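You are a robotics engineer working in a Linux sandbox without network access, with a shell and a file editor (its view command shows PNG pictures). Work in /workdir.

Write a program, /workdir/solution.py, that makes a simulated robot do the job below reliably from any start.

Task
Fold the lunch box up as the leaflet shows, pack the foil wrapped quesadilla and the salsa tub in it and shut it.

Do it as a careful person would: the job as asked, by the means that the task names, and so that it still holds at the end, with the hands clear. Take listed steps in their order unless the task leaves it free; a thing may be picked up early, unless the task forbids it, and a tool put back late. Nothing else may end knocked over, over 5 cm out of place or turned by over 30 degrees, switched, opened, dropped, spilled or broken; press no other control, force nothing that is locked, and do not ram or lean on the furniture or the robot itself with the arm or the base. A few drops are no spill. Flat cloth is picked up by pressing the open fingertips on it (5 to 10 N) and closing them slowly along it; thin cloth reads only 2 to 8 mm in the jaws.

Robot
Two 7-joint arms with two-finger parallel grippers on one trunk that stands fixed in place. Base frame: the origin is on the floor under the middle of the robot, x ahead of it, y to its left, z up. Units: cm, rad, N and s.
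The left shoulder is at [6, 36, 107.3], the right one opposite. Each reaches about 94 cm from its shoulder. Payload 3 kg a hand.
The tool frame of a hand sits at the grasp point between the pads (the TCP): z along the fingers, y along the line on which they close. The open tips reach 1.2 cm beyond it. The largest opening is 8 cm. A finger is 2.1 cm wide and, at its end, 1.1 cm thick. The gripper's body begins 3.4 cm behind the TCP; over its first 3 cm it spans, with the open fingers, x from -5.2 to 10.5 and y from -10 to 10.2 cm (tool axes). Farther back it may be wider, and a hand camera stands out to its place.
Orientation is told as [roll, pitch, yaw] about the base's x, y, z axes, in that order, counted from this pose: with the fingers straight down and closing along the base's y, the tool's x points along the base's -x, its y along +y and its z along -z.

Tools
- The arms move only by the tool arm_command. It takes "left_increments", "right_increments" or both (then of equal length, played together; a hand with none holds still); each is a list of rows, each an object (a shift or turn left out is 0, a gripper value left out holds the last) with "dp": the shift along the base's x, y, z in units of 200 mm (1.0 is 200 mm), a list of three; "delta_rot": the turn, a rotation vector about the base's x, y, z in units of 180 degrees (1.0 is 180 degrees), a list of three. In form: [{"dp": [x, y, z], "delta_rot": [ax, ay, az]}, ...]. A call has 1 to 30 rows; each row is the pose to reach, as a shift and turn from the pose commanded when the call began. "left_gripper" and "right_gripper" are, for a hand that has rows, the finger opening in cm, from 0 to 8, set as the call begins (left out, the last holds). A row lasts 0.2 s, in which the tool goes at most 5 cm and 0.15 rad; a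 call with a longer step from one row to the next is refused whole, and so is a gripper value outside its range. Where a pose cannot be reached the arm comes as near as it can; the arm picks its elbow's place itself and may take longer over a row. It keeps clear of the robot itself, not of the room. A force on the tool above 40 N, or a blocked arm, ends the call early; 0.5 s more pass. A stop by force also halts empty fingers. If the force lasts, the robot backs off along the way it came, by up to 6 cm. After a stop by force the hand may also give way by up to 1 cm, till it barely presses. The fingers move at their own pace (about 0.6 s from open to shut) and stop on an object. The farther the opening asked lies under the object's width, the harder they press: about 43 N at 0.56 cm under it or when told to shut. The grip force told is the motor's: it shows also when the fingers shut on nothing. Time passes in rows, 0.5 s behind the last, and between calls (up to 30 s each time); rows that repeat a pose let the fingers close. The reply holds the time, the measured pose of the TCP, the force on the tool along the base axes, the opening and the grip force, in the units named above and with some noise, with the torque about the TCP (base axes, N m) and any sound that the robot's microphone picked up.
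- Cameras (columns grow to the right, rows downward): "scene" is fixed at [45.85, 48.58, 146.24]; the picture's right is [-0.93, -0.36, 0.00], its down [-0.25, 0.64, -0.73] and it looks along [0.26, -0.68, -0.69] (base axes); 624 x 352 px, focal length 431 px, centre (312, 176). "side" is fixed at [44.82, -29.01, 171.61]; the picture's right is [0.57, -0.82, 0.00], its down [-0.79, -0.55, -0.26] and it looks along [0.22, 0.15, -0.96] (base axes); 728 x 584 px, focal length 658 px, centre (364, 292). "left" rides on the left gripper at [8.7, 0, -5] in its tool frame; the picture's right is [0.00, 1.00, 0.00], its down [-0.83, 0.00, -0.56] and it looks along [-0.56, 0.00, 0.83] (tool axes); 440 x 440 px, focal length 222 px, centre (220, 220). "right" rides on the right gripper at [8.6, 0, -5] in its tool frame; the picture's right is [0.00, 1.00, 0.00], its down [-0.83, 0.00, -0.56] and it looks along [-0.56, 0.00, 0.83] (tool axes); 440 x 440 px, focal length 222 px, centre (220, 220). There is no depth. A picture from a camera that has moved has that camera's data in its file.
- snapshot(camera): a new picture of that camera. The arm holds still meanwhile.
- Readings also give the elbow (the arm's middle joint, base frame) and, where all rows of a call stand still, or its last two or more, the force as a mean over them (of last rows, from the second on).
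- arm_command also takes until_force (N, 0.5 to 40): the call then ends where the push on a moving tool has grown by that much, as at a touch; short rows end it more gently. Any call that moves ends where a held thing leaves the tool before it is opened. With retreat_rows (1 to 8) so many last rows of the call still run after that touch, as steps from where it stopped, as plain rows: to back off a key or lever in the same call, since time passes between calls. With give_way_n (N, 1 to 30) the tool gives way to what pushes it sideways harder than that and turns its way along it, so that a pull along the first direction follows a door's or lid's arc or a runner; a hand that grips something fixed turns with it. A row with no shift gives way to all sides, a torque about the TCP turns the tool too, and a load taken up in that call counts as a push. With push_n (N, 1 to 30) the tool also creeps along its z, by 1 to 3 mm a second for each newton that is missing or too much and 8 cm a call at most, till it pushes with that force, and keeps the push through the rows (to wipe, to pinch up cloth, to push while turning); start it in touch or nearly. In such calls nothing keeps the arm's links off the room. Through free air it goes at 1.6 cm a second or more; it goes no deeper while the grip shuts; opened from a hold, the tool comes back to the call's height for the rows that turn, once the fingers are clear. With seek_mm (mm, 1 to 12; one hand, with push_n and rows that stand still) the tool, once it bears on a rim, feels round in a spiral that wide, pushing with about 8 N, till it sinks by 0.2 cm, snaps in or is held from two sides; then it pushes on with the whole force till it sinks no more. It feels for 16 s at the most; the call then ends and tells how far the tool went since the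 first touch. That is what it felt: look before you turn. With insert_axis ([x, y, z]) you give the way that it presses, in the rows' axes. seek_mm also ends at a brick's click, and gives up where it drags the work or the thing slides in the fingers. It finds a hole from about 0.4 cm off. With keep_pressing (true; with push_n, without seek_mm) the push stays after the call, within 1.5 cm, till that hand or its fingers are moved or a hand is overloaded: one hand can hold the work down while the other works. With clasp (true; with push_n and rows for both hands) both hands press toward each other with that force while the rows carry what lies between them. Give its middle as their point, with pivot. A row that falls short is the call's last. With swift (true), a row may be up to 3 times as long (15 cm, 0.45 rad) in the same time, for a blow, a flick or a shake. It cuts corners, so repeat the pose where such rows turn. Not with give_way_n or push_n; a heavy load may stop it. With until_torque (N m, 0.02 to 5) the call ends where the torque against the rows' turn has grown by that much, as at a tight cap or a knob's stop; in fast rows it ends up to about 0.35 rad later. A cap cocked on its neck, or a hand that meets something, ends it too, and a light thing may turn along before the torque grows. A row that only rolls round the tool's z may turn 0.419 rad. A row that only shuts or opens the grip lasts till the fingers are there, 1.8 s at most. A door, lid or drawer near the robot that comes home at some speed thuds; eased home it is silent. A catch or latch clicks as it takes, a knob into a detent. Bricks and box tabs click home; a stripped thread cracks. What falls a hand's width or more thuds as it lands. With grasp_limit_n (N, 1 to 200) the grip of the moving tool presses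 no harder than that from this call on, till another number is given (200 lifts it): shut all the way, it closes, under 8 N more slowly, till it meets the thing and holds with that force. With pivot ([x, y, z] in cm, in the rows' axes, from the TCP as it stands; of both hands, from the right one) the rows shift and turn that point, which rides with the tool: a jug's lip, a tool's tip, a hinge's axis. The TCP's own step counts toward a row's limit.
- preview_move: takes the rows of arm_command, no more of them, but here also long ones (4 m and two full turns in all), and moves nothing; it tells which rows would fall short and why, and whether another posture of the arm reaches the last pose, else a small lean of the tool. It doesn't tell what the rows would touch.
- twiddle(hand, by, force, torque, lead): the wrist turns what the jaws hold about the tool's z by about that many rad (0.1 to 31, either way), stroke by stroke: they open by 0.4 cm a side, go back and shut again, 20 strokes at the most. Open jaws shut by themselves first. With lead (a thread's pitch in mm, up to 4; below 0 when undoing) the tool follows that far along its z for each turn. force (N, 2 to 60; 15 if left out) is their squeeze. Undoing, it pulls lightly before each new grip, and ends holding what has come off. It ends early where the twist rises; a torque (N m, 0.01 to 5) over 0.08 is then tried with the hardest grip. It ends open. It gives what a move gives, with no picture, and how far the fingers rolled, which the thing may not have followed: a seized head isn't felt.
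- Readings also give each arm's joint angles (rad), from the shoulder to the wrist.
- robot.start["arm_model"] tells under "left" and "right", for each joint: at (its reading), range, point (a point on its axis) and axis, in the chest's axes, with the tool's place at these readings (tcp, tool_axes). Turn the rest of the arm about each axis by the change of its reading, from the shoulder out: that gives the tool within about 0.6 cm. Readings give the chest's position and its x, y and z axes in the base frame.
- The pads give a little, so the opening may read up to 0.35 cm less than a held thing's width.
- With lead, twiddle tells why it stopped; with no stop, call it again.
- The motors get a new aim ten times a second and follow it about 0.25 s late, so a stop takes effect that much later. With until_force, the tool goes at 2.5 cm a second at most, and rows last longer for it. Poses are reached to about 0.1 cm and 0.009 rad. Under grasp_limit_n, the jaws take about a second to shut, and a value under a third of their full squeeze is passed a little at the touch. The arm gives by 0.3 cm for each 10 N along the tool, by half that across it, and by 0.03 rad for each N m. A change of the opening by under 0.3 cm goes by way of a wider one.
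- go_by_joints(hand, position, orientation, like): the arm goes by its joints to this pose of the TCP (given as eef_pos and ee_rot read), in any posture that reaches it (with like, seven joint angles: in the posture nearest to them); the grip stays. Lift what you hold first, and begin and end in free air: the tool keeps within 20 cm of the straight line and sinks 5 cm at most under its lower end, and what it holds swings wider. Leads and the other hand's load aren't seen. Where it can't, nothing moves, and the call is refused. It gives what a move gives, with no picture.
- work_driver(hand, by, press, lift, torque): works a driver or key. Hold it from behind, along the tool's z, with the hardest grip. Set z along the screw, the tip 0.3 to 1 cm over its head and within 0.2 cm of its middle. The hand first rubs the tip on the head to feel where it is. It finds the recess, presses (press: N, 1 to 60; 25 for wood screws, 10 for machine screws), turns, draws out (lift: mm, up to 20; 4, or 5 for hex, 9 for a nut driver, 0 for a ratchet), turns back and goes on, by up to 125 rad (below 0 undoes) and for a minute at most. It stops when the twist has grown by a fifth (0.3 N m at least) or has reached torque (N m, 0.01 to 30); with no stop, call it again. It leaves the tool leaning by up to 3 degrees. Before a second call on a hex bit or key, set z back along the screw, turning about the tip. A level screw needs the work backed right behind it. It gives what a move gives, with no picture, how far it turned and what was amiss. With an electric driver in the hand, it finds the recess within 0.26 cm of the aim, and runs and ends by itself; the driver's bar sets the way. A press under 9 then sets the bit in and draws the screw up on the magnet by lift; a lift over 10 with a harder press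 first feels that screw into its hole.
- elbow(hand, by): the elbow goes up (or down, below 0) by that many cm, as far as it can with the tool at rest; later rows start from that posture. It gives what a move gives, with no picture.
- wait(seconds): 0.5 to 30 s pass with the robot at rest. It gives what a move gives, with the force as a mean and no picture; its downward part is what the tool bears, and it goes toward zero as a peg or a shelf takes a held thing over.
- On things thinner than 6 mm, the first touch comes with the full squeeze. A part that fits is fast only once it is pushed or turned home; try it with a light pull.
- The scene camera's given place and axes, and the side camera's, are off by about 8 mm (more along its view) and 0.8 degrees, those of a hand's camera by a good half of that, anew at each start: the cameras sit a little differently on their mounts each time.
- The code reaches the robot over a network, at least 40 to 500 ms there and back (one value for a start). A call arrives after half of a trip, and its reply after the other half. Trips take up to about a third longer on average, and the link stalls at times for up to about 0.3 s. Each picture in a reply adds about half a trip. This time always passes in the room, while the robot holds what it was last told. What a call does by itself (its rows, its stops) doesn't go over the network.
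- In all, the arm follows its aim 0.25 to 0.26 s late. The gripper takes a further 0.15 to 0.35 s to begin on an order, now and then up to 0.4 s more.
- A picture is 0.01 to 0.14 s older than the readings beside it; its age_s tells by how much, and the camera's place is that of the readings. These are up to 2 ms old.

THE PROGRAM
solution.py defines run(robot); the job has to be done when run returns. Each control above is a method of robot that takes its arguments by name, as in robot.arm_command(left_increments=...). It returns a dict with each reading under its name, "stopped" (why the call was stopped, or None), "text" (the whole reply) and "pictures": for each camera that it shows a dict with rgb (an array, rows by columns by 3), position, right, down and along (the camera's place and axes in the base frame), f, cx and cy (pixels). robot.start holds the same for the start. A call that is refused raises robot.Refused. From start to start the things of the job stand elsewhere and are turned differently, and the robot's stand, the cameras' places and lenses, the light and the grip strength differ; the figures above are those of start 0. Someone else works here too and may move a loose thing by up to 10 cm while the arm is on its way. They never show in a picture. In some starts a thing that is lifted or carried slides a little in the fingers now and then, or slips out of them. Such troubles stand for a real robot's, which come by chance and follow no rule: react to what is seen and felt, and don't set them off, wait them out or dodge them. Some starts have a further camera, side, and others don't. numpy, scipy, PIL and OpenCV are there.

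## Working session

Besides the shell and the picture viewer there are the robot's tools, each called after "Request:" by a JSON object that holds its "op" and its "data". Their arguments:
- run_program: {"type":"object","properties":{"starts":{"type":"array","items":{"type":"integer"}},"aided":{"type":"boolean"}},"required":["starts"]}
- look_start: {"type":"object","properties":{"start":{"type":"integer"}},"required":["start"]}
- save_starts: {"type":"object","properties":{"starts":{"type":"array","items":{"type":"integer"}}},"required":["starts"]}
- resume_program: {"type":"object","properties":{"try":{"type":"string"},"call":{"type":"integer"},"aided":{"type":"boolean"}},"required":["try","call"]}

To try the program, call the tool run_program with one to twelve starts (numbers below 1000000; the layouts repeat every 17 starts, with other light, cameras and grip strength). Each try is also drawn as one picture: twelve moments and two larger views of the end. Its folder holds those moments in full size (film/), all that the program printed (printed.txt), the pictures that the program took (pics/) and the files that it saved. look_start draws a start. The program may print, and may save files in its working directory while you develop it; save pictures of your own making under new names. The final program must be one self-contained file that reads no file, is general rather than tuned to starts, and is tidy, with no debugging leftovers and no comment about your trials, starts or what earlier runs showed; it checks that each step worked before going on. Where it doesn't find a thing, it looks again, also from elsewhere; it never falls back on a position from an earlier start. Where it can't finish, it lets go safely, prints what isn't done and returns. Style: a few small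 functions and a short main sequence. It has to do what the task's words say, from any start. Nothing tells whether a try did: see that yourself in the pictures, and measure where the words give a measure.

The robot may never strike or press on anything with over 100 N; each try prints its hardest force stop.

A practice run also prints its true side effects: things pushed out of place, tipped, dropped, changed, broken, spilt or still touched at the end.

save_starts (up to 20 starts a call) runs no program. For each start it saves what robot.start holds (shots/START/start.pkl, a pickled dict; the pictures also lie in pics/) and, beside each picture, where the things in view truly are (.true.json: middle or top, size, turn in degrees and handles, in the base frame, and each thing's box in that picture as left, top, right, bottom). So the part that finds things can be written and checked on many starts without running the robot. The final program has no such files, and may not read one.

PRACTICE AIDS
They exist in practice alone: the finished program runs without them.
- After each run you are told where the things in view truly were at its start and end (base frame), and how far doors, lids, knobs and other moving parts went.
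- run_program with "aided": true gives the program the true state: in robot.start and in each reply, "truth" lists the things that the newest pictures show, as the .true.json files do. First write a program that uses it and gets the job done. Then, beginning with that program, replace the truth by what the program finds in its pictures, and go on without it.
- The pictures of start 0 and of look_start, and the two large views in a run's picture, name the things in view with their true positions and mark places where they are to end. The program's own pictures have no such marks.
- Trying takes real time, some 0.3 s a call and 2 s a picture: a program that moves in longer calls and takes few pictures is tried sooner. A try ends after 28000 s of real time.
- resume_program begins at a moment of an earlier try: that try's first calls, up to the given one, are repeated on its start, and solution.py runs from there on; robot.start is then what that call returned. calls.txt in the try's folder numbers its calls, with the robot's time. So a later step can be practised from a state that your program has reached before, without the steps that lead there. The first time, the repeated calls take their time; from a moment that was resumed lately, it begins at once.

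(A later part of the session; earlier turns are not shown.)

```bash
cd /workdir; ls; ls dev; cat dev/lib.py
```

```text
__pycache__
dev
lg.sh
mk.sh
pics
runs
shots
solution.py
start0
common.py
drag.py
e1.py
e10.py
e11.py
e12.py
e13.py
e14.py
e15.py
e16.py
e17.py
e18.py
e19.py
e2.py
e3.py
e4.py
e5.py
e6.py
e7.py
e8.py
e9.py
handview.py
kin.py
lib.py
mock.py
model.py
outline.py
q.py
s1.py
s2.py
s3.py
s4.py
s5.py
t1.py
t10.py
t11.py
t12.py
t13.py
t14.py
t2.py
t3.py
t4.py
t5.py
t6.py
t7.py
t8.py
t9.py
import numpy as np, cv2, pickle
from scipy.spatial.transform import Rotation as Rot
from scipy.optimize import least_squares
np.set_printoptions(precision=2, suppress=True, linewidth=200)
LOG = open('log.txt', 'w')
def say(*a): print(*a, file=LOG, flush=True)
DOWN = np.diag([-1., 1., -1.])
def rot(axis, deg):
    a = np.asarray(axis, float); return Rot.from_rotvec(a/np.linalg.norm(a)*np.radians(deg)).as_matrix()
X, Y, Z = np.eye(3)
class Halt(Exception): pass
class Rig:
    def __init__(s, robot):
        s.robot = robot; s.r = robot.start; s.cmd = {}; s.n = 0; s.truth = {}
        for h in ('left', 'right'): s.cmd[h] = s.meas(h)
        s.note(s.r)
    def note(s, r):
        t = r.get('truth')
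        if t:
            if isinstance(t, dict): t = t.get('things', t)
            for x in t: s.truth[x['name']] = x
            s.fresh = {x['name'] for x in t}
    def meas(s, h):
        return np.array(s.r[h+'_eef_pos'], float), Rot.from_euler('xyz', s.r[h+'_ee_rot']).as_matrix() @ DOWN
    def force(s, h): return np.array(s.r[h+'_contact_force'])
    def rows(s, paths, step=4.5, turn=0.14):
        hands = list(paths); n = max(len(p) for p in paths.values())
        cur = {h: s.cmd[h] for h in hands}; out = {h: [] for h in hands}
        for i in range(n):
            nxt = {h: paths[h][min(i, len(paths[h])-1)] for h in hands}
            rv = {h: Rot.from_matrix(nxt[h][1] @ cur[h][1].T).as_rotvec() for h in hands}
            k = int(np.ceil(max(1, *[max(np.linalg.norm(nxt[h][0]-cur[h][0])/step, np.linalg.norm(rv[h])/turn) for h in hands])))
            for j in range(1, k+1):
                for h in hands:
                    out[h].append((cur[h][0]+(nxt[h][0]-cur[h][0])*j/k, Rot.from_rotvec(rv[h]*j/k).as_matrix() @ cur[h][1]))
            cur = nxt
        return out
    def move(s, left=None, right=None, step=4.5, turn=0.14, grip=None, soft=False, **kw):
        paths = {h: ([p] if isinstance(p, tuple) else p) for h, p in (('left', left), ('right', right)) if p is not None}
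        rows = s.rows(paths, step, turn); n = len(next(iter(rows.values())))
        for i in range(0, n, 30):
            a = dict(kw)
            for h in rows:
                p0, R0 = s.cmd[h]
                a[h+'_increments'] = [dict(dp=((p-p0)/20).tolist(), delta_rot=(Rot.from_matrix(R @ R0.T).as_rotvec()/np.pi).tolist()) for p, R in rows[h][i:i+30]]
                if grip is not None and i == 0:
                    g = grip.get(h) if isinstance(grip, dict) else grip
                    if g is not None: a[h+'_gripper'] = g
            s.r = s.robot.arm_command(**a); s.n += 1; s.note(s.r)
            for h in rows: s.cmd[h] = rows[h][i:i+30][-1]
            extra = [l for l in s.r['text'].split('\n') if ':' not in l[:22] and not l.startswith(('left_', 'right_', 'stops so far')) and 'joints allow' not in l and l]
            if extra and not s.r['stopped']: say('   NOTE', ' '.join(extra)[:400])
            for h in ('left', 'right'):
                off = np.linalg.norm(s.meas(h)[0]-s.cmd[h][0])
                if s.r['stopped'] or (h in rows and ('push_n' in kw or 'give_way_n' in kw or extra)):
                    if h in rows and extra and not s.r['stopped']: say('   short by', s.meas(h)[0]-s.cmd[h][0], 'q', np.array(s.r[h+'_joint angles']))
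                    s.cmd[h] = s.meas(h)
            bad = any('out of reach' in l for l in extra) or s.r['stopped']
            if s.r['stopped']: say('   STOP', s.r['stopped'][:160])
            if bad and not soft: s.log('HALT'); raise Halt
            if bad: return False
        return True
    def log(s, tag='', hands='lr', B=None):
        o = f'[{s.n}] {tag}:'
        f = lambda v, n=2: ' '.join(f'{x:.{n}f}' for x in v)
        for h in ('left', 'right'):
            if h[0] not in hands: continue
            p, R = s.meas(h); F = s.force(h); d = p-s.cmd[h][0]
            if not hasattr(s, 'last'): s.last = {}
            if h in s.last and np.linalg.norm(p-s.last[h]) < .05 and np.linalg.norm(F) < 2: continue
            s.last[h] = p
            e = np.degrees(np.linalg.norm(Rot.from_matrix(R @ s.cmd[h][1].T).as_rotvec()))
            if B: p, F, d = B.local(p), B.R.T @ F, B.R.T @ d
            o += f' {h[0]}[{f(p)}] F[{f(F,1)}] g{s.r[h+"_finger_gap"]:.2f}' + (f' e[{f(d)}] {e:.1f}d' if np.linalg.norm(d) > .15 or e > 1 else '')
        for h in ('left', 'right'):
            q = s.r[h+'_joint angles']
            if abs(q[4]) > 2.4 or q[5] < -.4: o += f' q{h[0]}[{f(q,1)}]'
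        say(o + s.astr())
    def astr(s):
        if not s.truth: return ''
        ab = lambda n: ''.join(w[0] for w in n[10:].split()).upper() if n != 'lunch box lid' else 'LID'
        b = s.truth['lunch box']
        return ' | ' + ' '.join(f"{ab(n)}={t['now']:.0f}{'' if n in s.fresh else '?'}" for n, t in sorted(s.truth.items()) if 'now' in t and abs(t['now']) > 1.5) + f" @{b['centre'][0]},{b['centre'][1]},{b['yaw']:.0f}" + (f" tilt{b['tilt']}" if b['tilt'] else '')
    def snap(s, cam, name=None):
        r = s.robot.snapshot(camera=cam); s.n += 1; s.note(r); p = r['pictures'][cam]
        if name: pickle.dump(p, open(name+'.pkl', 'wb'))
        return p
class Box:
    def __init__(s, c, yaw, z=74.0, k=1):
        s.o = np.array([c[0], c[1], z]); s.R = rot(Z, yaw) @ np.diag([k, 1, 1]); s.yaw = yaw; s.k = k
    def side(s, k): return Box(s.o, s.yaw, s.o[2], k)
    def moved(s, u, v): return Box(s.o+s.R @ [u, v, 0], s.yaw, s.o[2], s.k)
    def pose(s, p, R, tip=(0, 0, 1.2)):
        Rw = s.R @ R
        return s.o + s.R @ np.asarray(p, float) - Rw @ np.asarray(tip, float), Rw @ np.diag([1, s.k, 1])
    def local(s, p): return s.R.T @ (np.asarray(p) - s.o)
def hand(cam, lean=0., roll=0.):
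    """box-frame orientation; cam: azimuth (deg) of the camera side; lean>0: wrist leans away from the camera side"""
    return rot(Z, cam+180) @ rot(Y, lean) @ rot(X, roll) @ DOWN
def truebox(g):
    t = g.truth['lunch box']; return Box(t['centre'], t['yaw'])
def hold(g, h, n=4, **kw): return g.move(**{h: [g.cmd[h]]*n}, **kw)
def shift(g, h, d, **kw): return g.move(**{h: (g.cmd[h][0]+np.asarray(d, float), g.cmd[h][1])}, **kw)

def sind(a): return np.sin(np.radians(a))
def cosd(a): return np.cos(np.radians(a))
class Crease:
    """2-D frame across a crease: s outward along the table, w up."""
    def __init__(s, B, at, out, cam):
        s.B = B; s.at = np.array([at[0], at[1], 0.]); s.e = np.array([out[0], out[1], 0.]); s.R0 = hand(cam)
        s.k = np.sign(s.R0[:, 1] @ s.e)
    def pose(s, x, w, tilt, side=0., depth=1.2):
        """the tool point (side outward, depth along the fingers) at (x, w); tilt>0: wrist leans inward"""
        return s.B.pose(s.at+s.e*x+Z*w, rot(np.cross(s.e, Z), tilt) @ s.R0, (0, s.k*side, depth))
DN = [0, 0, -1]
def info(g, h, C):
    p, R = g.meas(h); e = C.B.R @ C.e
    say('     tilt %.2f' % np.degrees(np.arcsin(R[:, 2] @ e)), 'torque %.2f' % (np.array(g.r[h+'_wrist_torque']) @ np.cross(e, Z)), 'gf', g.r[h+'_grasp_force'], 't', g.r['time_s'])
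def lowest(R, gap=0.):
    """how far the fingertips reach below the TCP"""
    return -1.2*R[2, 2]+0.9*abs(R[2, 0])+(gap/2+1.1)*abs(R[2, 1])
def stand(B, u, v, w, R, gap=0.):
    """pose with the middle of the tips over (u, v) and their lowest point at w"""
    p, Rw = B.pose((u, v, 0), R); p[2] = B.o[2]+w+lowest(Rw, gap); return p, Rw
def sync(g, h): g.cmd[h] = g.meas(h)
def exact(g, h, pose, tol=0.07, **kw):
    g.move(**{h: pose}, **kw); pose = pose[-1] if isinstance(pose, list) else pose
    if np.linalg.norm(g.meas(h)[0]-pose[0]) > tol: sync(g, h); g.move(**{h: pose})
def nudge(g, h, d, n=3):
    p, R = g.cmd[h]; return g.move(**{h: [(p+d, R)]*n})
def press(g, h, P=20, above=0.5):
    """from just above the card: down, then as deep as gives P, with no push sideways"""
    shift(g, h, -Z*(above+P/50), step=0.2)
    for i in range(3):
        e = g.force(h)-Z*P
        if np.abs(e).max() < 2.2: break
        nudge(g, h, np.clip(e/[50, 50, 32], -.4, .4))
def pad_on(g, h, C, r, tilt=-4):
    """the outer pad down on the table and against the edge"""
    w = 0.03-1.1*sind(tilt)
    exact(g, h, [C.pose(r+0.7, 3, tilt, 4), C.pose(r+0.7, w+0.2, tilt, 4)], grip=8)
    exact(g, h, [C.pose(r+0.6, w, tilt, 4), C.pose(r-0.4, w, tilt, 4)], step=0.3)
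def pad_bear(g, h, C, N=5):
    e = C.B.R @ C.e
    for i in range(4):
        F = g.force(h) @ e if i else 0
        if F > N-1.5: return True
        nudge(g, h, -e*(N-F)/25, 4)
    return False
def arc(g, h, C, r, angles, bow=0.35, roll=lambda a: 0):
    """carry the pad's edge on a circle about the crease, from where it bears"""
    p, R = g.cmd[h]; e = C.B.R @ C.e; T = np.array([0, C.k*4, 1.2]); q = p+R @ T; path = []
    for a in angles:
        rr = r-bow*min(1, a/12); R1 = rot(np.cross(e, Z), roll(a)) @ R
        path.append((q+e*(rr*cosd(a)-r)+Z*rr*sind(a)-R1 @ (T-[0, 0, np.clip((a-20)/30, 0, 1)]), R1))
    return path
def preview(g, **paths):
    a = {}
    for h, rows in paths.items():
        p0, R0 = g.cmd[h]
        a[h+'_increments'] = [dict(dp=((p-p0)/20).tolist(), delta_rot=(Rot.from_matrix(R @ R0.T).as_rotvec()/np.pi).tolist()) for p, R in rows]
    return g.robot.preview_move(**a)['text']
def feasible(g, L, Rr):
    """each hand comes in from its own side"""
    t = preview(g, left=[(L[0]+[0, 20, 8], L[1]), (L[0]+[0, 20, 8], L[1]), L], right=[(Rr[0]+[0, -10, 8], Rr[1]), Rr, Rr])
    return t

def chain(g, h, q):
    """tool place, tool axes, Jacobian and elbow for these joint angles"""
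    m = g.robot.start['arm_model'][h]; R = np.eye(3); t = np.array(g.robot.start['chest position'], float); A = []; P = []
    for a, p, d in zip(np.array(m['axis']), np.array(m['point']), q-m['at']):
        A.append(R @ a); P.append(R @ p+t); r = rot(a, np.degrees(d)); t = t+R @ (p-r @ p); R = R @ r
    tcp = R @ m['tcp']+t; A = np.array(A)
    return tcp, R @ np.array(m['tool_axes']).T, np.c_[np.cross(A, tcp-P), 20*A].T, P[3]
def posture(g, h, pose, inward=0.):
    """joint angles for a pose with the elbow up, or that many cm toward the other arm"""
    p, R = pose; k = 1 if h == 'left' else -1; lo, hi = np.array(g.robot.start['arm_model'][h]['range']).T
    az = np.arctan2(p[1]-36*k, p[0]-6); q7 = (k*(np.arctan2(R[1, 0], R[0, 0])-az)+np.pi+3.93) % (2*np.pi)-3.93
    q0 = np.array([-k*az, .3, 0, 2.2, 0, .6, q7]); side = k*np.array([np.sin(az), -np.cos(az), 0])
    def cost(q):
        tcp, axes, _, elbow = chain(g, h, q)
        return np.r_[tcp-p, 20*Rot.from_matrix(axes @ R.T).as_rotvec(), .2*((elbow-[6, 36*k, 0]) @ side-inward), .05*(q-q0)]
    return least_squares(cost, np.clip(q0, lo+.1, hi-.1), bounds=(lo+.05, hi-.05), xtol=1e-4, ftol=1e-4).x
def joints_to(g, h, pose, inward=0.):
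    like = posture(g, h, pose, inward)
    g.r = g.robot.go_by_joints(hand=h, position=pose[0].tolist(), orientation=Rot.from_matrix(pose[1] @ DOWN).as_euler('xyz').tolist(), like=like.tolist())
    g.n += 1; g.note(g.r); sync(g, h)
    if g.r['stopped'] or np.abs(like-g.r[h+'_joint angles']).max() > .2: say('   J', h, np.array(g.r[h+'_joint angles']), 'like', like, g.r['stopped'])
def margin(g, h, pose, d):
    """how far this pose can be shifted along d before the robot objects"""
    rows = [(pose[0]+np.asarray(d, float)*k, pose[1]) for k in range(0, 12)]
    t = preview(g, **{h: rows}); i = t.find('row'); say('   margin', t[i:i+130].replace('\n', ' ') if 'short' in t else 'all ok')
def fly(g, h, pose, inward=0., up=12, grip=None):
    """up, by joints to above the pose, and down to it"""
    top = pose[0][2]+up; p, R = g.cmd[h]
    if p[2] < top-.5: g.move(**{h: (np.r_[p[:2], top], R)})
    joints_to(g, h, (np.r_[pose[0][:2], top], pose[1]), inward)
    if up or grip is not None: g.move(**{h: pose}, grip=grip)
```

```bash
cd /workdir; cat dev/drag.py dev/s2.py dev/s3.py
```

```text
def wrap(a): return (a+180) % 360-180
PAIRS = [((-10.3, 7.5), (10.3, 7.5))]
def drag(g, B, T, P=7, gain=1.25):
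    a = np.clip(wrap(T.yaw-B.yaw)*gain, -70, 70)
    az = lambda p: B.yaw+np.degrees(np.arctan2(p[0][1]-p[1][1], p[0][0]-p[1][0]))
    pair = min([p[::k] for p in PAIRS for k in (1, -1)], key=lambda p: abs(wrap(az(p)-90+a/2)))
    c = np.array([0, 4., 0]); c0 = B.o+B.R @ c; d = (T.o+T.R @ c-c0)*gain
    def at(f, w):
        Bf = Box(c0+d*f-rot(Z, B.yaw+a*f) @ c, B.yaw+a*f)
        return {h: Bf.pose((*p, w), hand(az(pair)-B.yaw+k)) for h, p, k in zip(('left', 'right'), pair, (0, 180))}
    g.move(**at(0, 6), grip=0); g.move(**at(0, 0.7), step=2)
    g.move(**{h: [g.cmd[h]]*5 for h in g.cmd}, push_n=P)
    w = {h: g.cmd[h][0][2]-at(0, 0)[h][0][2] for h in g.cmd}
    g.move(**{h: [at(f, w[h])[h] for f in np.linspace(0, 1, 8)[1:]] for h in g.cmd}, step=1.0, soft=True); g.log(f'dragged {a:.0f} {d}')
    while g.meas('left')[0][2] < 78: g.move(**{h: [(g.cmd[h][0]+Z*d, g.cmd[h][1]) for d in (.2, .5, 1.5, 6)] for h in g.cmd}, soft=True)
def place(g, T):
    for i in range(6):
        B = truebox(g)
        if abs(wrap(T.yaw-B.yaw)) < 4 and np.linalg.norm(T.o-B.o) < 1.5: break
        drag(g, B, T)
def pad_path(C, L, gap, steps):
    """steps: (flap angle, outward roll, overlap, bite)"""
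    out = []
    for a, ro, o, bite in steps:
        r = L-bite
        if a < 90-ro: x, w = r*cosd(a)+.15*sind(a)-o*sind(ro), .15+r*sind(a)-.15*cosd(a)-o*cosd(ro)
        else: x, w = (r-o)*cosd(a)+.15*sind(a), .15+(r-o)*sind(a)-.15*cosd(a)
        out.append(C.pose(x, w, -ro, gap/2))
    return out
def wall_grip(B, u, fold, tilt=0., depth=2.2, cam=180, lean=None):
    lean = LEAN if lean is None else lean
    """closed fingers on the front wall; the floor may be tipped up about the back crease"""
    c = np.array([u, 5.27-10.54*cosd(tilt), .15+10.54*sind(tilt)]); a = fold+tilt
    return B.pose(c+(4.93-depth)*np.array([0, -cosd(a), sind(a)]), rot(X, 90-a) @ hand(cam, lean))
def reseat(g, h, pose):
    g.move(**{h: [pose]*2}, grip=1.0); exact(g, h, pose); g.move(**{h: [pose]*2}, grip=0)
U0, LEAN, IN = -6.1, -8, -7
def front_up(g, ro=17, G=7, L=4.93):
    B = truebox(g); C = Crease(B, (U0, -5.27), (0, -1), 180); C.R0 = hand(180, LEAN); H = hand(0, -6)
    fly(g, 'left', C.pose(L+1.5, 4, -ro, G/2), IN, 6, G); fly(g, 'right', stand(B, 6, 5.8, 4, H), -7, 4, 8)
    exact(g, 'right', stand(B, 6, 5.8, 0.8, H))
    exact(g, 'left', pad_path(C, L, G, [(0, ro, 1.2, -1.5), (0, ro, 1.2, -.6), (0, ro, 1.2, .4)]), step=0.5)
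    press(g, 'right', 26); g.log('held', B=B)
    B = B.moved(0, .5); C = Crease(B, (U0, -5.27), (0, -1), 180); C.R0 = hand(180, LEAN)
    g.move(left=pad_path(C, L, G, [(a, ro, np.interp(a, (25, 60), (1.2, 2.2)), np.interp(a, (0, 12, 40), (0, .2, .1))) for a in (3, 7, 12, 18, 25, 32, 39, 46, 53, 60, 67)]), step=1.0); g.log('up', B=B)
    for gap in (4.5, 2, 0):
        g.move(left=pad_path(C, L, max(gap, .3), [(69, ro, 2.2, 0)]), grip=gap)
    g.log('gripped', B=B); return B
def tip_floor(g, B):
    H = hand(270, 30)
    shift(g, 'right', Z*1.6, step=.5); g.move(right=[stand(B, 11.4, 12, 3, hand(0)), stand(B, 11.4, 12, 3, H), stand(B, 11.4, 7.8, 1.5, H)])
    exact(g, 'right', stand(B, 11.4, 7.8, .8, H)); press(g, 'right', 14)
    g.move(left=[wall_grip(B, U0, 69-t, t) for t in range(0, 69, 4)], step=1.5); g.log('tipped', B=B)
    g.move(left=[wall_grip(B, U0, 69-t, t) for t in range(60, 19, -5)], step=1.5)
    shift(g, 'right', Z*1.6, step=.5); g.move(right=[stand(B, 11.4, 10, 8, H), stand(B, 11.4, 20, 14, H)])
    g.move(left=[wall_grip(B, U0, a, t) for a, t in ((65, 5), (80, 2.5), (88, 2))]); reseat(g, 'left', wall_grip(B, U0, 90)); g.log('seated', B=B)
    g.move(left=[wall_grip(B, U0, a) for a in (95, 100, 105, 110, 114, 118)], step=1.5); g.log('swung', B=B)
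    g.move(left=[wall_grip(B, U0, a) for a in range(112, 71, -8)]); let_go(g, 'left')
def carry(g, h, d):
    p, R = g.cmd[h]; g.move(**{h: [(p+Z*.3, R), (p+d+Z*.3, R), (p+d, R)]}, step=2.5)
def let_go(g, h, up=6, gap=2.5):
    g.move(**{h: [g.cmd[h]]*2}, grip=gap); shift(g, h, -g.cmd[h][1][:, 2]*up)
def pin(g, h, B, P=20, inward=0):
    H = hand(180, -8)
    fly(g, h, stand(B, -17, 0, 4, H), inward, 7, 6); exact(g, h, stand(B, -17, 0, .8, H)); press(g, h, P)
def tip_arc(B, v0, k, u, steps, H):
    """closed fingertips over the crease at v0 whose flap lies toward k; steps: (angle, radius)"""
    return [B.pose((u, v0+k*(r*cosd(a)+.15*sind(a)), .15+r*sind(a)-.15*cosd(a)), H, (-k*np.sign(H[1, 0]), 0, 1.2)) for a, r in steps]
def lid_over(g, B, u=3.5):
    H = hand(270, 20)
    def edge(a, o, back=0):
        return B.pose(np.array([u, 5.27+back+19.7*cosd(a), .15+19.7*sind(a)])+o*H[:, 2], H, (-np.sign(H[1, 0]), 0, 1.2))
    a0 = int(g.truth['lunch box back wall']['now'])
    o0 = min(4, 19.7*sind(a0)-1.5); ov = lambda a: np.interp(a, (a0, 70), (o0, 2))
    fly(g, 'right', edge(a0, -3, 1.5), 0, 5, 0); g.move(right=edge(a0, o0, 1.5))
    g.move(right=[edge(a, ov(a)) for a in range(a0, 56, 5)], step=2.5); g.log('lid 55', B=B)
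    g.move(right=[edge(a, ov(a)) for a in range(60, 71, 5)], step=2.5); g.log('lid 70', B=B)
    rad = lambda a: np.interp(a, (75, 110, 140), (17.7, 16, 12))
    g.move(right=tip_arc(B, 5.27, 1, u, [(a, rad(a)) for a in range(75, 141, 5)], H), step=2.5); g.log('lid 140', B=B)
    g.move(right=tip_arc(B, 5.27, 1, u, [(146, 12)], H), step=.5); g.log('lid 147', B=B)
    g.move(right=tip_arc(B, 5.27, 1, u, [(a, rad(a)) for a in range(140, 64, -5)]+[(65, 23)], H), step=3); g.log('lid free', B=B)

def unpin(g, h): shift(g, h, Z*1.6, step=.5); shift(g, h, Z*9)
def take_wall(g, h, B, lean, u=-5.3, inward=0):
    """B is mirrored so that this hand is on its left"""
    P = lambda a, d=2.2: wall_grip(B, u, a, depth=d, lean=lean)
    d = B.R @ [0, -1.2, 0]; Q = lambda depth: (P(88, depth)[0]+d, P(88)[1])
    fly(g, h, Q(-1), inward, 2, 6); g.move(**{h: Q(2.2)}, step=2)
    g.move(**{h: [P(88)]*2}, grip=3); g.move(**{h: [P(88)]*2}, grip=0); g.log('taken', B=B)
def to_work(g, T):
    B = truebox(g); fly(g, 'right', (np.array([50, -32, 98.]), rot(Z, -90) @ hand(0)), 6, 0); take_wall(g, 'left', B, -4, inward=-7)
    P = lambda b, z: (lambda p, R: (p+Z*z, R))(*wall_grip(b, -5.3, 88, lean=-4))
    g.move(left=[P(B, .4), P(T, .4)], step=2.5); g.move(left=P(T, 0), step=.3); let_go(g, 'left'); g.log('carried', B=T)
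def ear_frame(s, wall, a):
    R = rot(X, s*wall); c = np.array([8, s*5.27, .15]); return c, R @ rot(-Y, a)
def ear_pose(B, s, wall, a, r, z, H, gap):
    c, R = ear_frame(s, wall, a); n = R[:, 2]; q = c+R @ [r, s*z, -.15]
    V = np.array([(x, 0 if gap else y*(1.1+.41*d), -d) for x in (-1, 1) for y in (-1, 1) for d in (0, 2)]) @ H.T
    return B.pose(q-n*(V @ n).max(), H, (0, -np.sign(H[:, 1] @ n)*gap/2, 1.2))
def ears(g, h, B, top=135, inward=0):
    def back(a, G=7):
        H = hand(-np.interp(a, (0, 85), (0, 85)), -np.interp(a, (0, 60, 110), (29, 17, 5)), np.interp(a, (0, 60, 110), (5, 10, 18)))
        return ear_pose(B, 1, 72+10*cosd(a)*(a > 0), a, np.interp(a, (0, 40, 80, 100), (4.1, 3.6, 3.6, 3.9)), 2.2, H, G)
    p, R = back(-18); fly(g, h, (p+B.R @ [8, 0, 10], R), inward, 0, 7)
    g.move(**{h: [(p+B.R @ [5, 0, 3], R), (p+B.R @ [3, 0, 0], R), (p, R)]}, step=3); g.log('behind', B=B)
    g.move(**{h: [back(a) for a in range(-10, 51, 10)]}, step=1.2); g.log('back 50', B=B)
    g.move(**{h: [back(52, 7), back(54, 6), back(56, 4.5)]+[back(a, 4) for a in range(60, 91, 10)]}, step=1.2, grip=4); g.log('back 90', B=B)
    g.move(**{h: [back(a, 4) for a in range(100, top+1, 5)]}, step=1.2); g.log('back top', B=B)
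    p, R = back(70, 4); g.move(**{h: [back(a, 4) for a in range(130, 69, -10)]+[(p+B.R @ [1, -1, 6], R)]}, step=2); g.log('back free', B=B)
    H = hand(270, 5, 20); front = lambda a: ear_pose(B, -1, 76+10*cosd(a)*(a > 0), a, 3.2, 2.0, H, 0)
    p, R = front(0); p = p+B.R @ [0, -1.2, 0]
    g.move(**{h: [(p+Z*6, R), (p, R)]+[front(a) for a in range(0, 51, 10)]}, grip=0, step=1.5); g.log('front 50', B=B)
    g.move(**{h: [front(a) for a in range(60, 91, 10)]}, step=1.2); g.log('front 90', B=B)
    g.move(**{h: [front(a) for a in range(100, top+1, 5)]}, step=1.2); g.log('front top', B=B)
    p, R = front(70); g.move(**{h: [front(a) for a in range(130, 69, -10)]+[(p+Z*6, R)]}, step=2); g.log('front free', B=B)

def front_over(g, h, B, inward=-3):
    H = hand(270, -10); arc = lambda A: tip_arc(B, -5.27, -1, 6, [(a, np.interp(a, (60, 90), (3.4, 3.8))) for a in A], H)
    p, R = arc([60])[0]; p = p+B.R @ [0, -1.8, 0]; fly(g, h, (p, R), inward, 5, 0)
    g.move(**{h: arc(range(60, 133, 6))}, step=1.2); g.log('over', B=B)
    g.move(**{h: arc([141])}, step=.3); g.log('over more', B=B)
    g.move(**{h: arc(range(130, 69, -10))+[(p+B.R @ [3, 0, 5], R), (p+B.R @ [10, 0, 9], R)]}, step=2); g.log('over free', B=B)
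def against(B, q, n, H, gap=0., reach=1.5):
    """the finger on the -n side of the hand touches the plane through q from the n side"""
    k = -np.sign(H[:, 1] @ n) if gap else 0
    V = np.array([(x, y*(1.1+.41*d) if y*k >= 0 else 0, -d) for x in (-1, 1) for y in (-1, 1) for d in (0, reach)]) @ H.T
    return B.pose(q+n*(-V @ n).max(), H, (0, k*gap/2, 1.2))
HU, HL = -5.2, -27
def grip_at(B, fold=82, depth=2.2): return wall_grip(B, HU, fold, depth=depth, lean=HL)
def to_work(g, T):
    B = truebox(g); fly(g, 'right', (np.array([50, -32, 98.]), rot(Z, -90) @ hand(0)), 6, 0)
    P = lambda b, a, d=2.2, z=0: (lambda p, R: (p+Z*z, R))(*wall_grip(b, HU, a, depth=d, lean=-4))
    fly(g, 'left', P(B, 76, -1), -7, 2, 6); g.move(left=P(B, 76), step=2)
    g.move(left=[P(B, 76)]*2, grip=3); g.move(left=[P(B, 76)]*2, grip=0); g.log('taken', B=B)
    g.move(left=[P(B, 80, z=.4), P(T, 82, z=.4)], step=2.5); g.move(left=P(T, 82), step=.3)
    g.move(left=[g.cmd['left']]*2, grip=.9); exact(g, 'left', grip_at(T)); g.move(left=[grip_at(T)]*2, grip=0); g.log('carried', B=T)
def hand_over(g, h, o, B, inward):
    """B is mirrored so that the new holder h is on its left"""
    fly(g, h, grip_at(B, depth=-1), inward, 3, 2.5); exact(g, h, grip_at(B), step=2); g.move(**{h: [grip_at(B)]*2}, grip=0); g.log('both', B=B)
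    let_go(g, o); g.log('over', B=B)
def ear_at(s, wall, a, r, z):
    c, R = ear_frame(s, wall, a); return c+R @ [r, s*z, -.15], -R[:, 2]
def front_ear(g, h, B, inward, top=145):
    H = hand(-20, -22); at = lambda a: against(B, *ear_at(-1, 82, a, 3.3, 2.2), H, reach=2)
    p, R = at(0); fly(g, h, (p-B.R @ Y*1.2, R), inward, 5, 0)
    g.move(**{h: [at(a) for a in range(0, 91, 10)]}, step=1.5); g.log('front 90', B=B)
    g.move(**{h: [at(a) for a in range(97, top+1, 6)]}, step=1.2); g.log('front top', B=B)
    p, R = at(70); g.move(**{h: [at(a) for a in range(130, 69, -10)]+[(p-R[:, 2]*6, R)]}, step=2); g.log('front free', B=B)
def back_pose(B, a, G):
    H = hand(-np.interp(a, (0, 85), (0, 85)), -np.interp(a, (0, 60, 110), (32, 17, 5)), np.interp(a, (0, 60, 110), (0, 12, 25)))
    p, R = against(B, *ear_at(1, 70+10*cosd(a)*(a > 0), a, np.interp(a, (0, 40, 80, 100), (4.2, 3.7, 3.6, 3.9)), 2.2), H, G, 2)
    p[2] = max(p[2], B.o[2]+.9+lowest(R, G)); return p, R
def back_ear(g, h, B, top=145):
    back = lambda a, G=2.5: back_pose(B, a, G)
    p, R = back(-22, 7); g.move(**{h: [(p+B.R @ [6, -3, 6], R), (p+B.R @ [5, .7, 3], R), (p+B.R @ [2.5, .7, 0], R), (p+B.R @ [0, .7, 0], R)]}, step=3, grip=7); g.log('behind', B=B)
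    g.move(**{h: [back(a, 7) for a in range(-10, 51, 10)]}, step=1.2); g.log('back 50', B=B)
    g.move(**{h: [back(52, 7), back(54, 5.5), back(56, 3.5)]+[back(a) for a in range(60, 91, 10)]}, step=1.2, grip=2.5); g.log('back 90', B=B)
    g.move(**{h: [back(a) for a in range(97, top+1, 6)]}, step=1.2); g.log('back top', B=B)
    p, R = back(70); g.move(**{h: [back(a) for a in range(130, 69, -10)]+[(p+B.R @ [2, -1, 6], R)]}, step=2); g.log('back free', B=B)
def side_up(g, h, o, B, inward):
    def grip(f):
        p, R = grip_at(B, 78); return p+Z*3.5*f, B.R @ rot(-Y, 8*f) @ B.R.T @ R
    g.move(**{o: [grip(0), grip(1)]}, step=1); g.log('lifted', B=B)
    H0 = hand(0, -28); v = -3
    edge = lambda u, z, over: B.pose(np.array([u, v, z])+over*H0[:, 2], H0, (-np.sign(H0[0, 0]), 0, 1.2))
    arc = lambda a, over: edge(8.33+10.75*cosd(a), .15+10.75*sind(a), over)
    fly(g, h, edge(21, 6.3, -2), inward, 3, 0); g.move(**{h: [edge(21, 6.3, 3.5), edge(19.7, 6.3, 3.5)]}, step=2)
    F = np.linspace(0, 1, 8)
    g.move(**{h: [edge(19.5-2.9*f**1.5, 6.3+.8*f, 3.3) for f in F], o: [grip(1-f) for f in F]}, step=.7); g.log('level', B=B)
    g.move(**{h: [arc(a, np.interp(a, (40, 70), (3.3, 2))) for a in range(45, 71, 5)]}, step=1.5); g.log('flap 70', B=B)
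    out = lambda a: (np.array([8.33+9*cosd(a)+.15*sind(a), -1.5, .15+9*sind(a)-.15*cosd(a)]), np.array([sind(a), 0, -cosd(a)]))
    H = lambda f: hand(-90*f, -28*(1-f), 20*f); F = np.linspace(0, 1, 13)
    g.move(**{h: [against(B, *out(72+16*f), H(f)) for f in F]}); g.move(**{o: grip_at(B, 90)}, turn=.05); g.log('flap 88', B=B)
def roll_over(g, h, B):
    H = hand(270, 0, 20); v = -1.5
    at = lambda b, r, c: (np.array([c[0]-r*sind(b)+.15*cosd(b), v, c[1]+r*cosd(b)+.15*sind(b)]), np.array([cosd(b), 0, sind(b)]))
    g.move(**{h: [against(B, *at(b, 3.9, (8.2, 5.5)), H) for b in range(0, 51, 10)]}, step=1); g.log('b 50', B=B)
    k = -np.sign(H[0, 1]); pad = lambda u, z, gap, ro=18: B.pose((u, 0, z), hand(270, 0, ro), (0, k*gap/2, 1.2))
    g.move(**{h: [pad(6.2, 7.6, G) for G in (0, 2, 4, 5.5)]+[pad(5.6, 6.8, 5.5, 12), pad(5.2, 5.8, 5.5, 7)]}, grip=5.5, step=1.2); g.log('b 85', B=B)
    g.move(**{h: pad(5, 4.4, 5.5, 6)}, step=.5); g.log('b 105', B=B)
    g.move(**{h: [pad(5, 4.4, 3.7, 6)]*2+[pad(5, 2.8, 3.7, 6)]}, grip=3.7, step=.5); g.log('b 135', B=B)
    g.move(**{h: [pad(6.2, 2.2, 2.4, 6)]*2}, grip=2.4, step=.5); g.log('b 155', B=B)
    g.move(**{h: [pad(7.62, 1.9, 1, 5)]*2}, grip=0, step=.5, grasp_limit_n=15); g.log('pinch', B=B)
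    g.move(**{h: [pad(7.62, 1.3, 1, 5)]}, step=.2); g.log('down', B=B)
    g.move(**{h: [pad(7.62, .7, 1, 5)]}, step=.2); g.log('down', B=B)
    g.move(**{h: [g.cmd[h]]*3}, grip=0, grasp_limit_n=200); g.log('hard', B=B)
```

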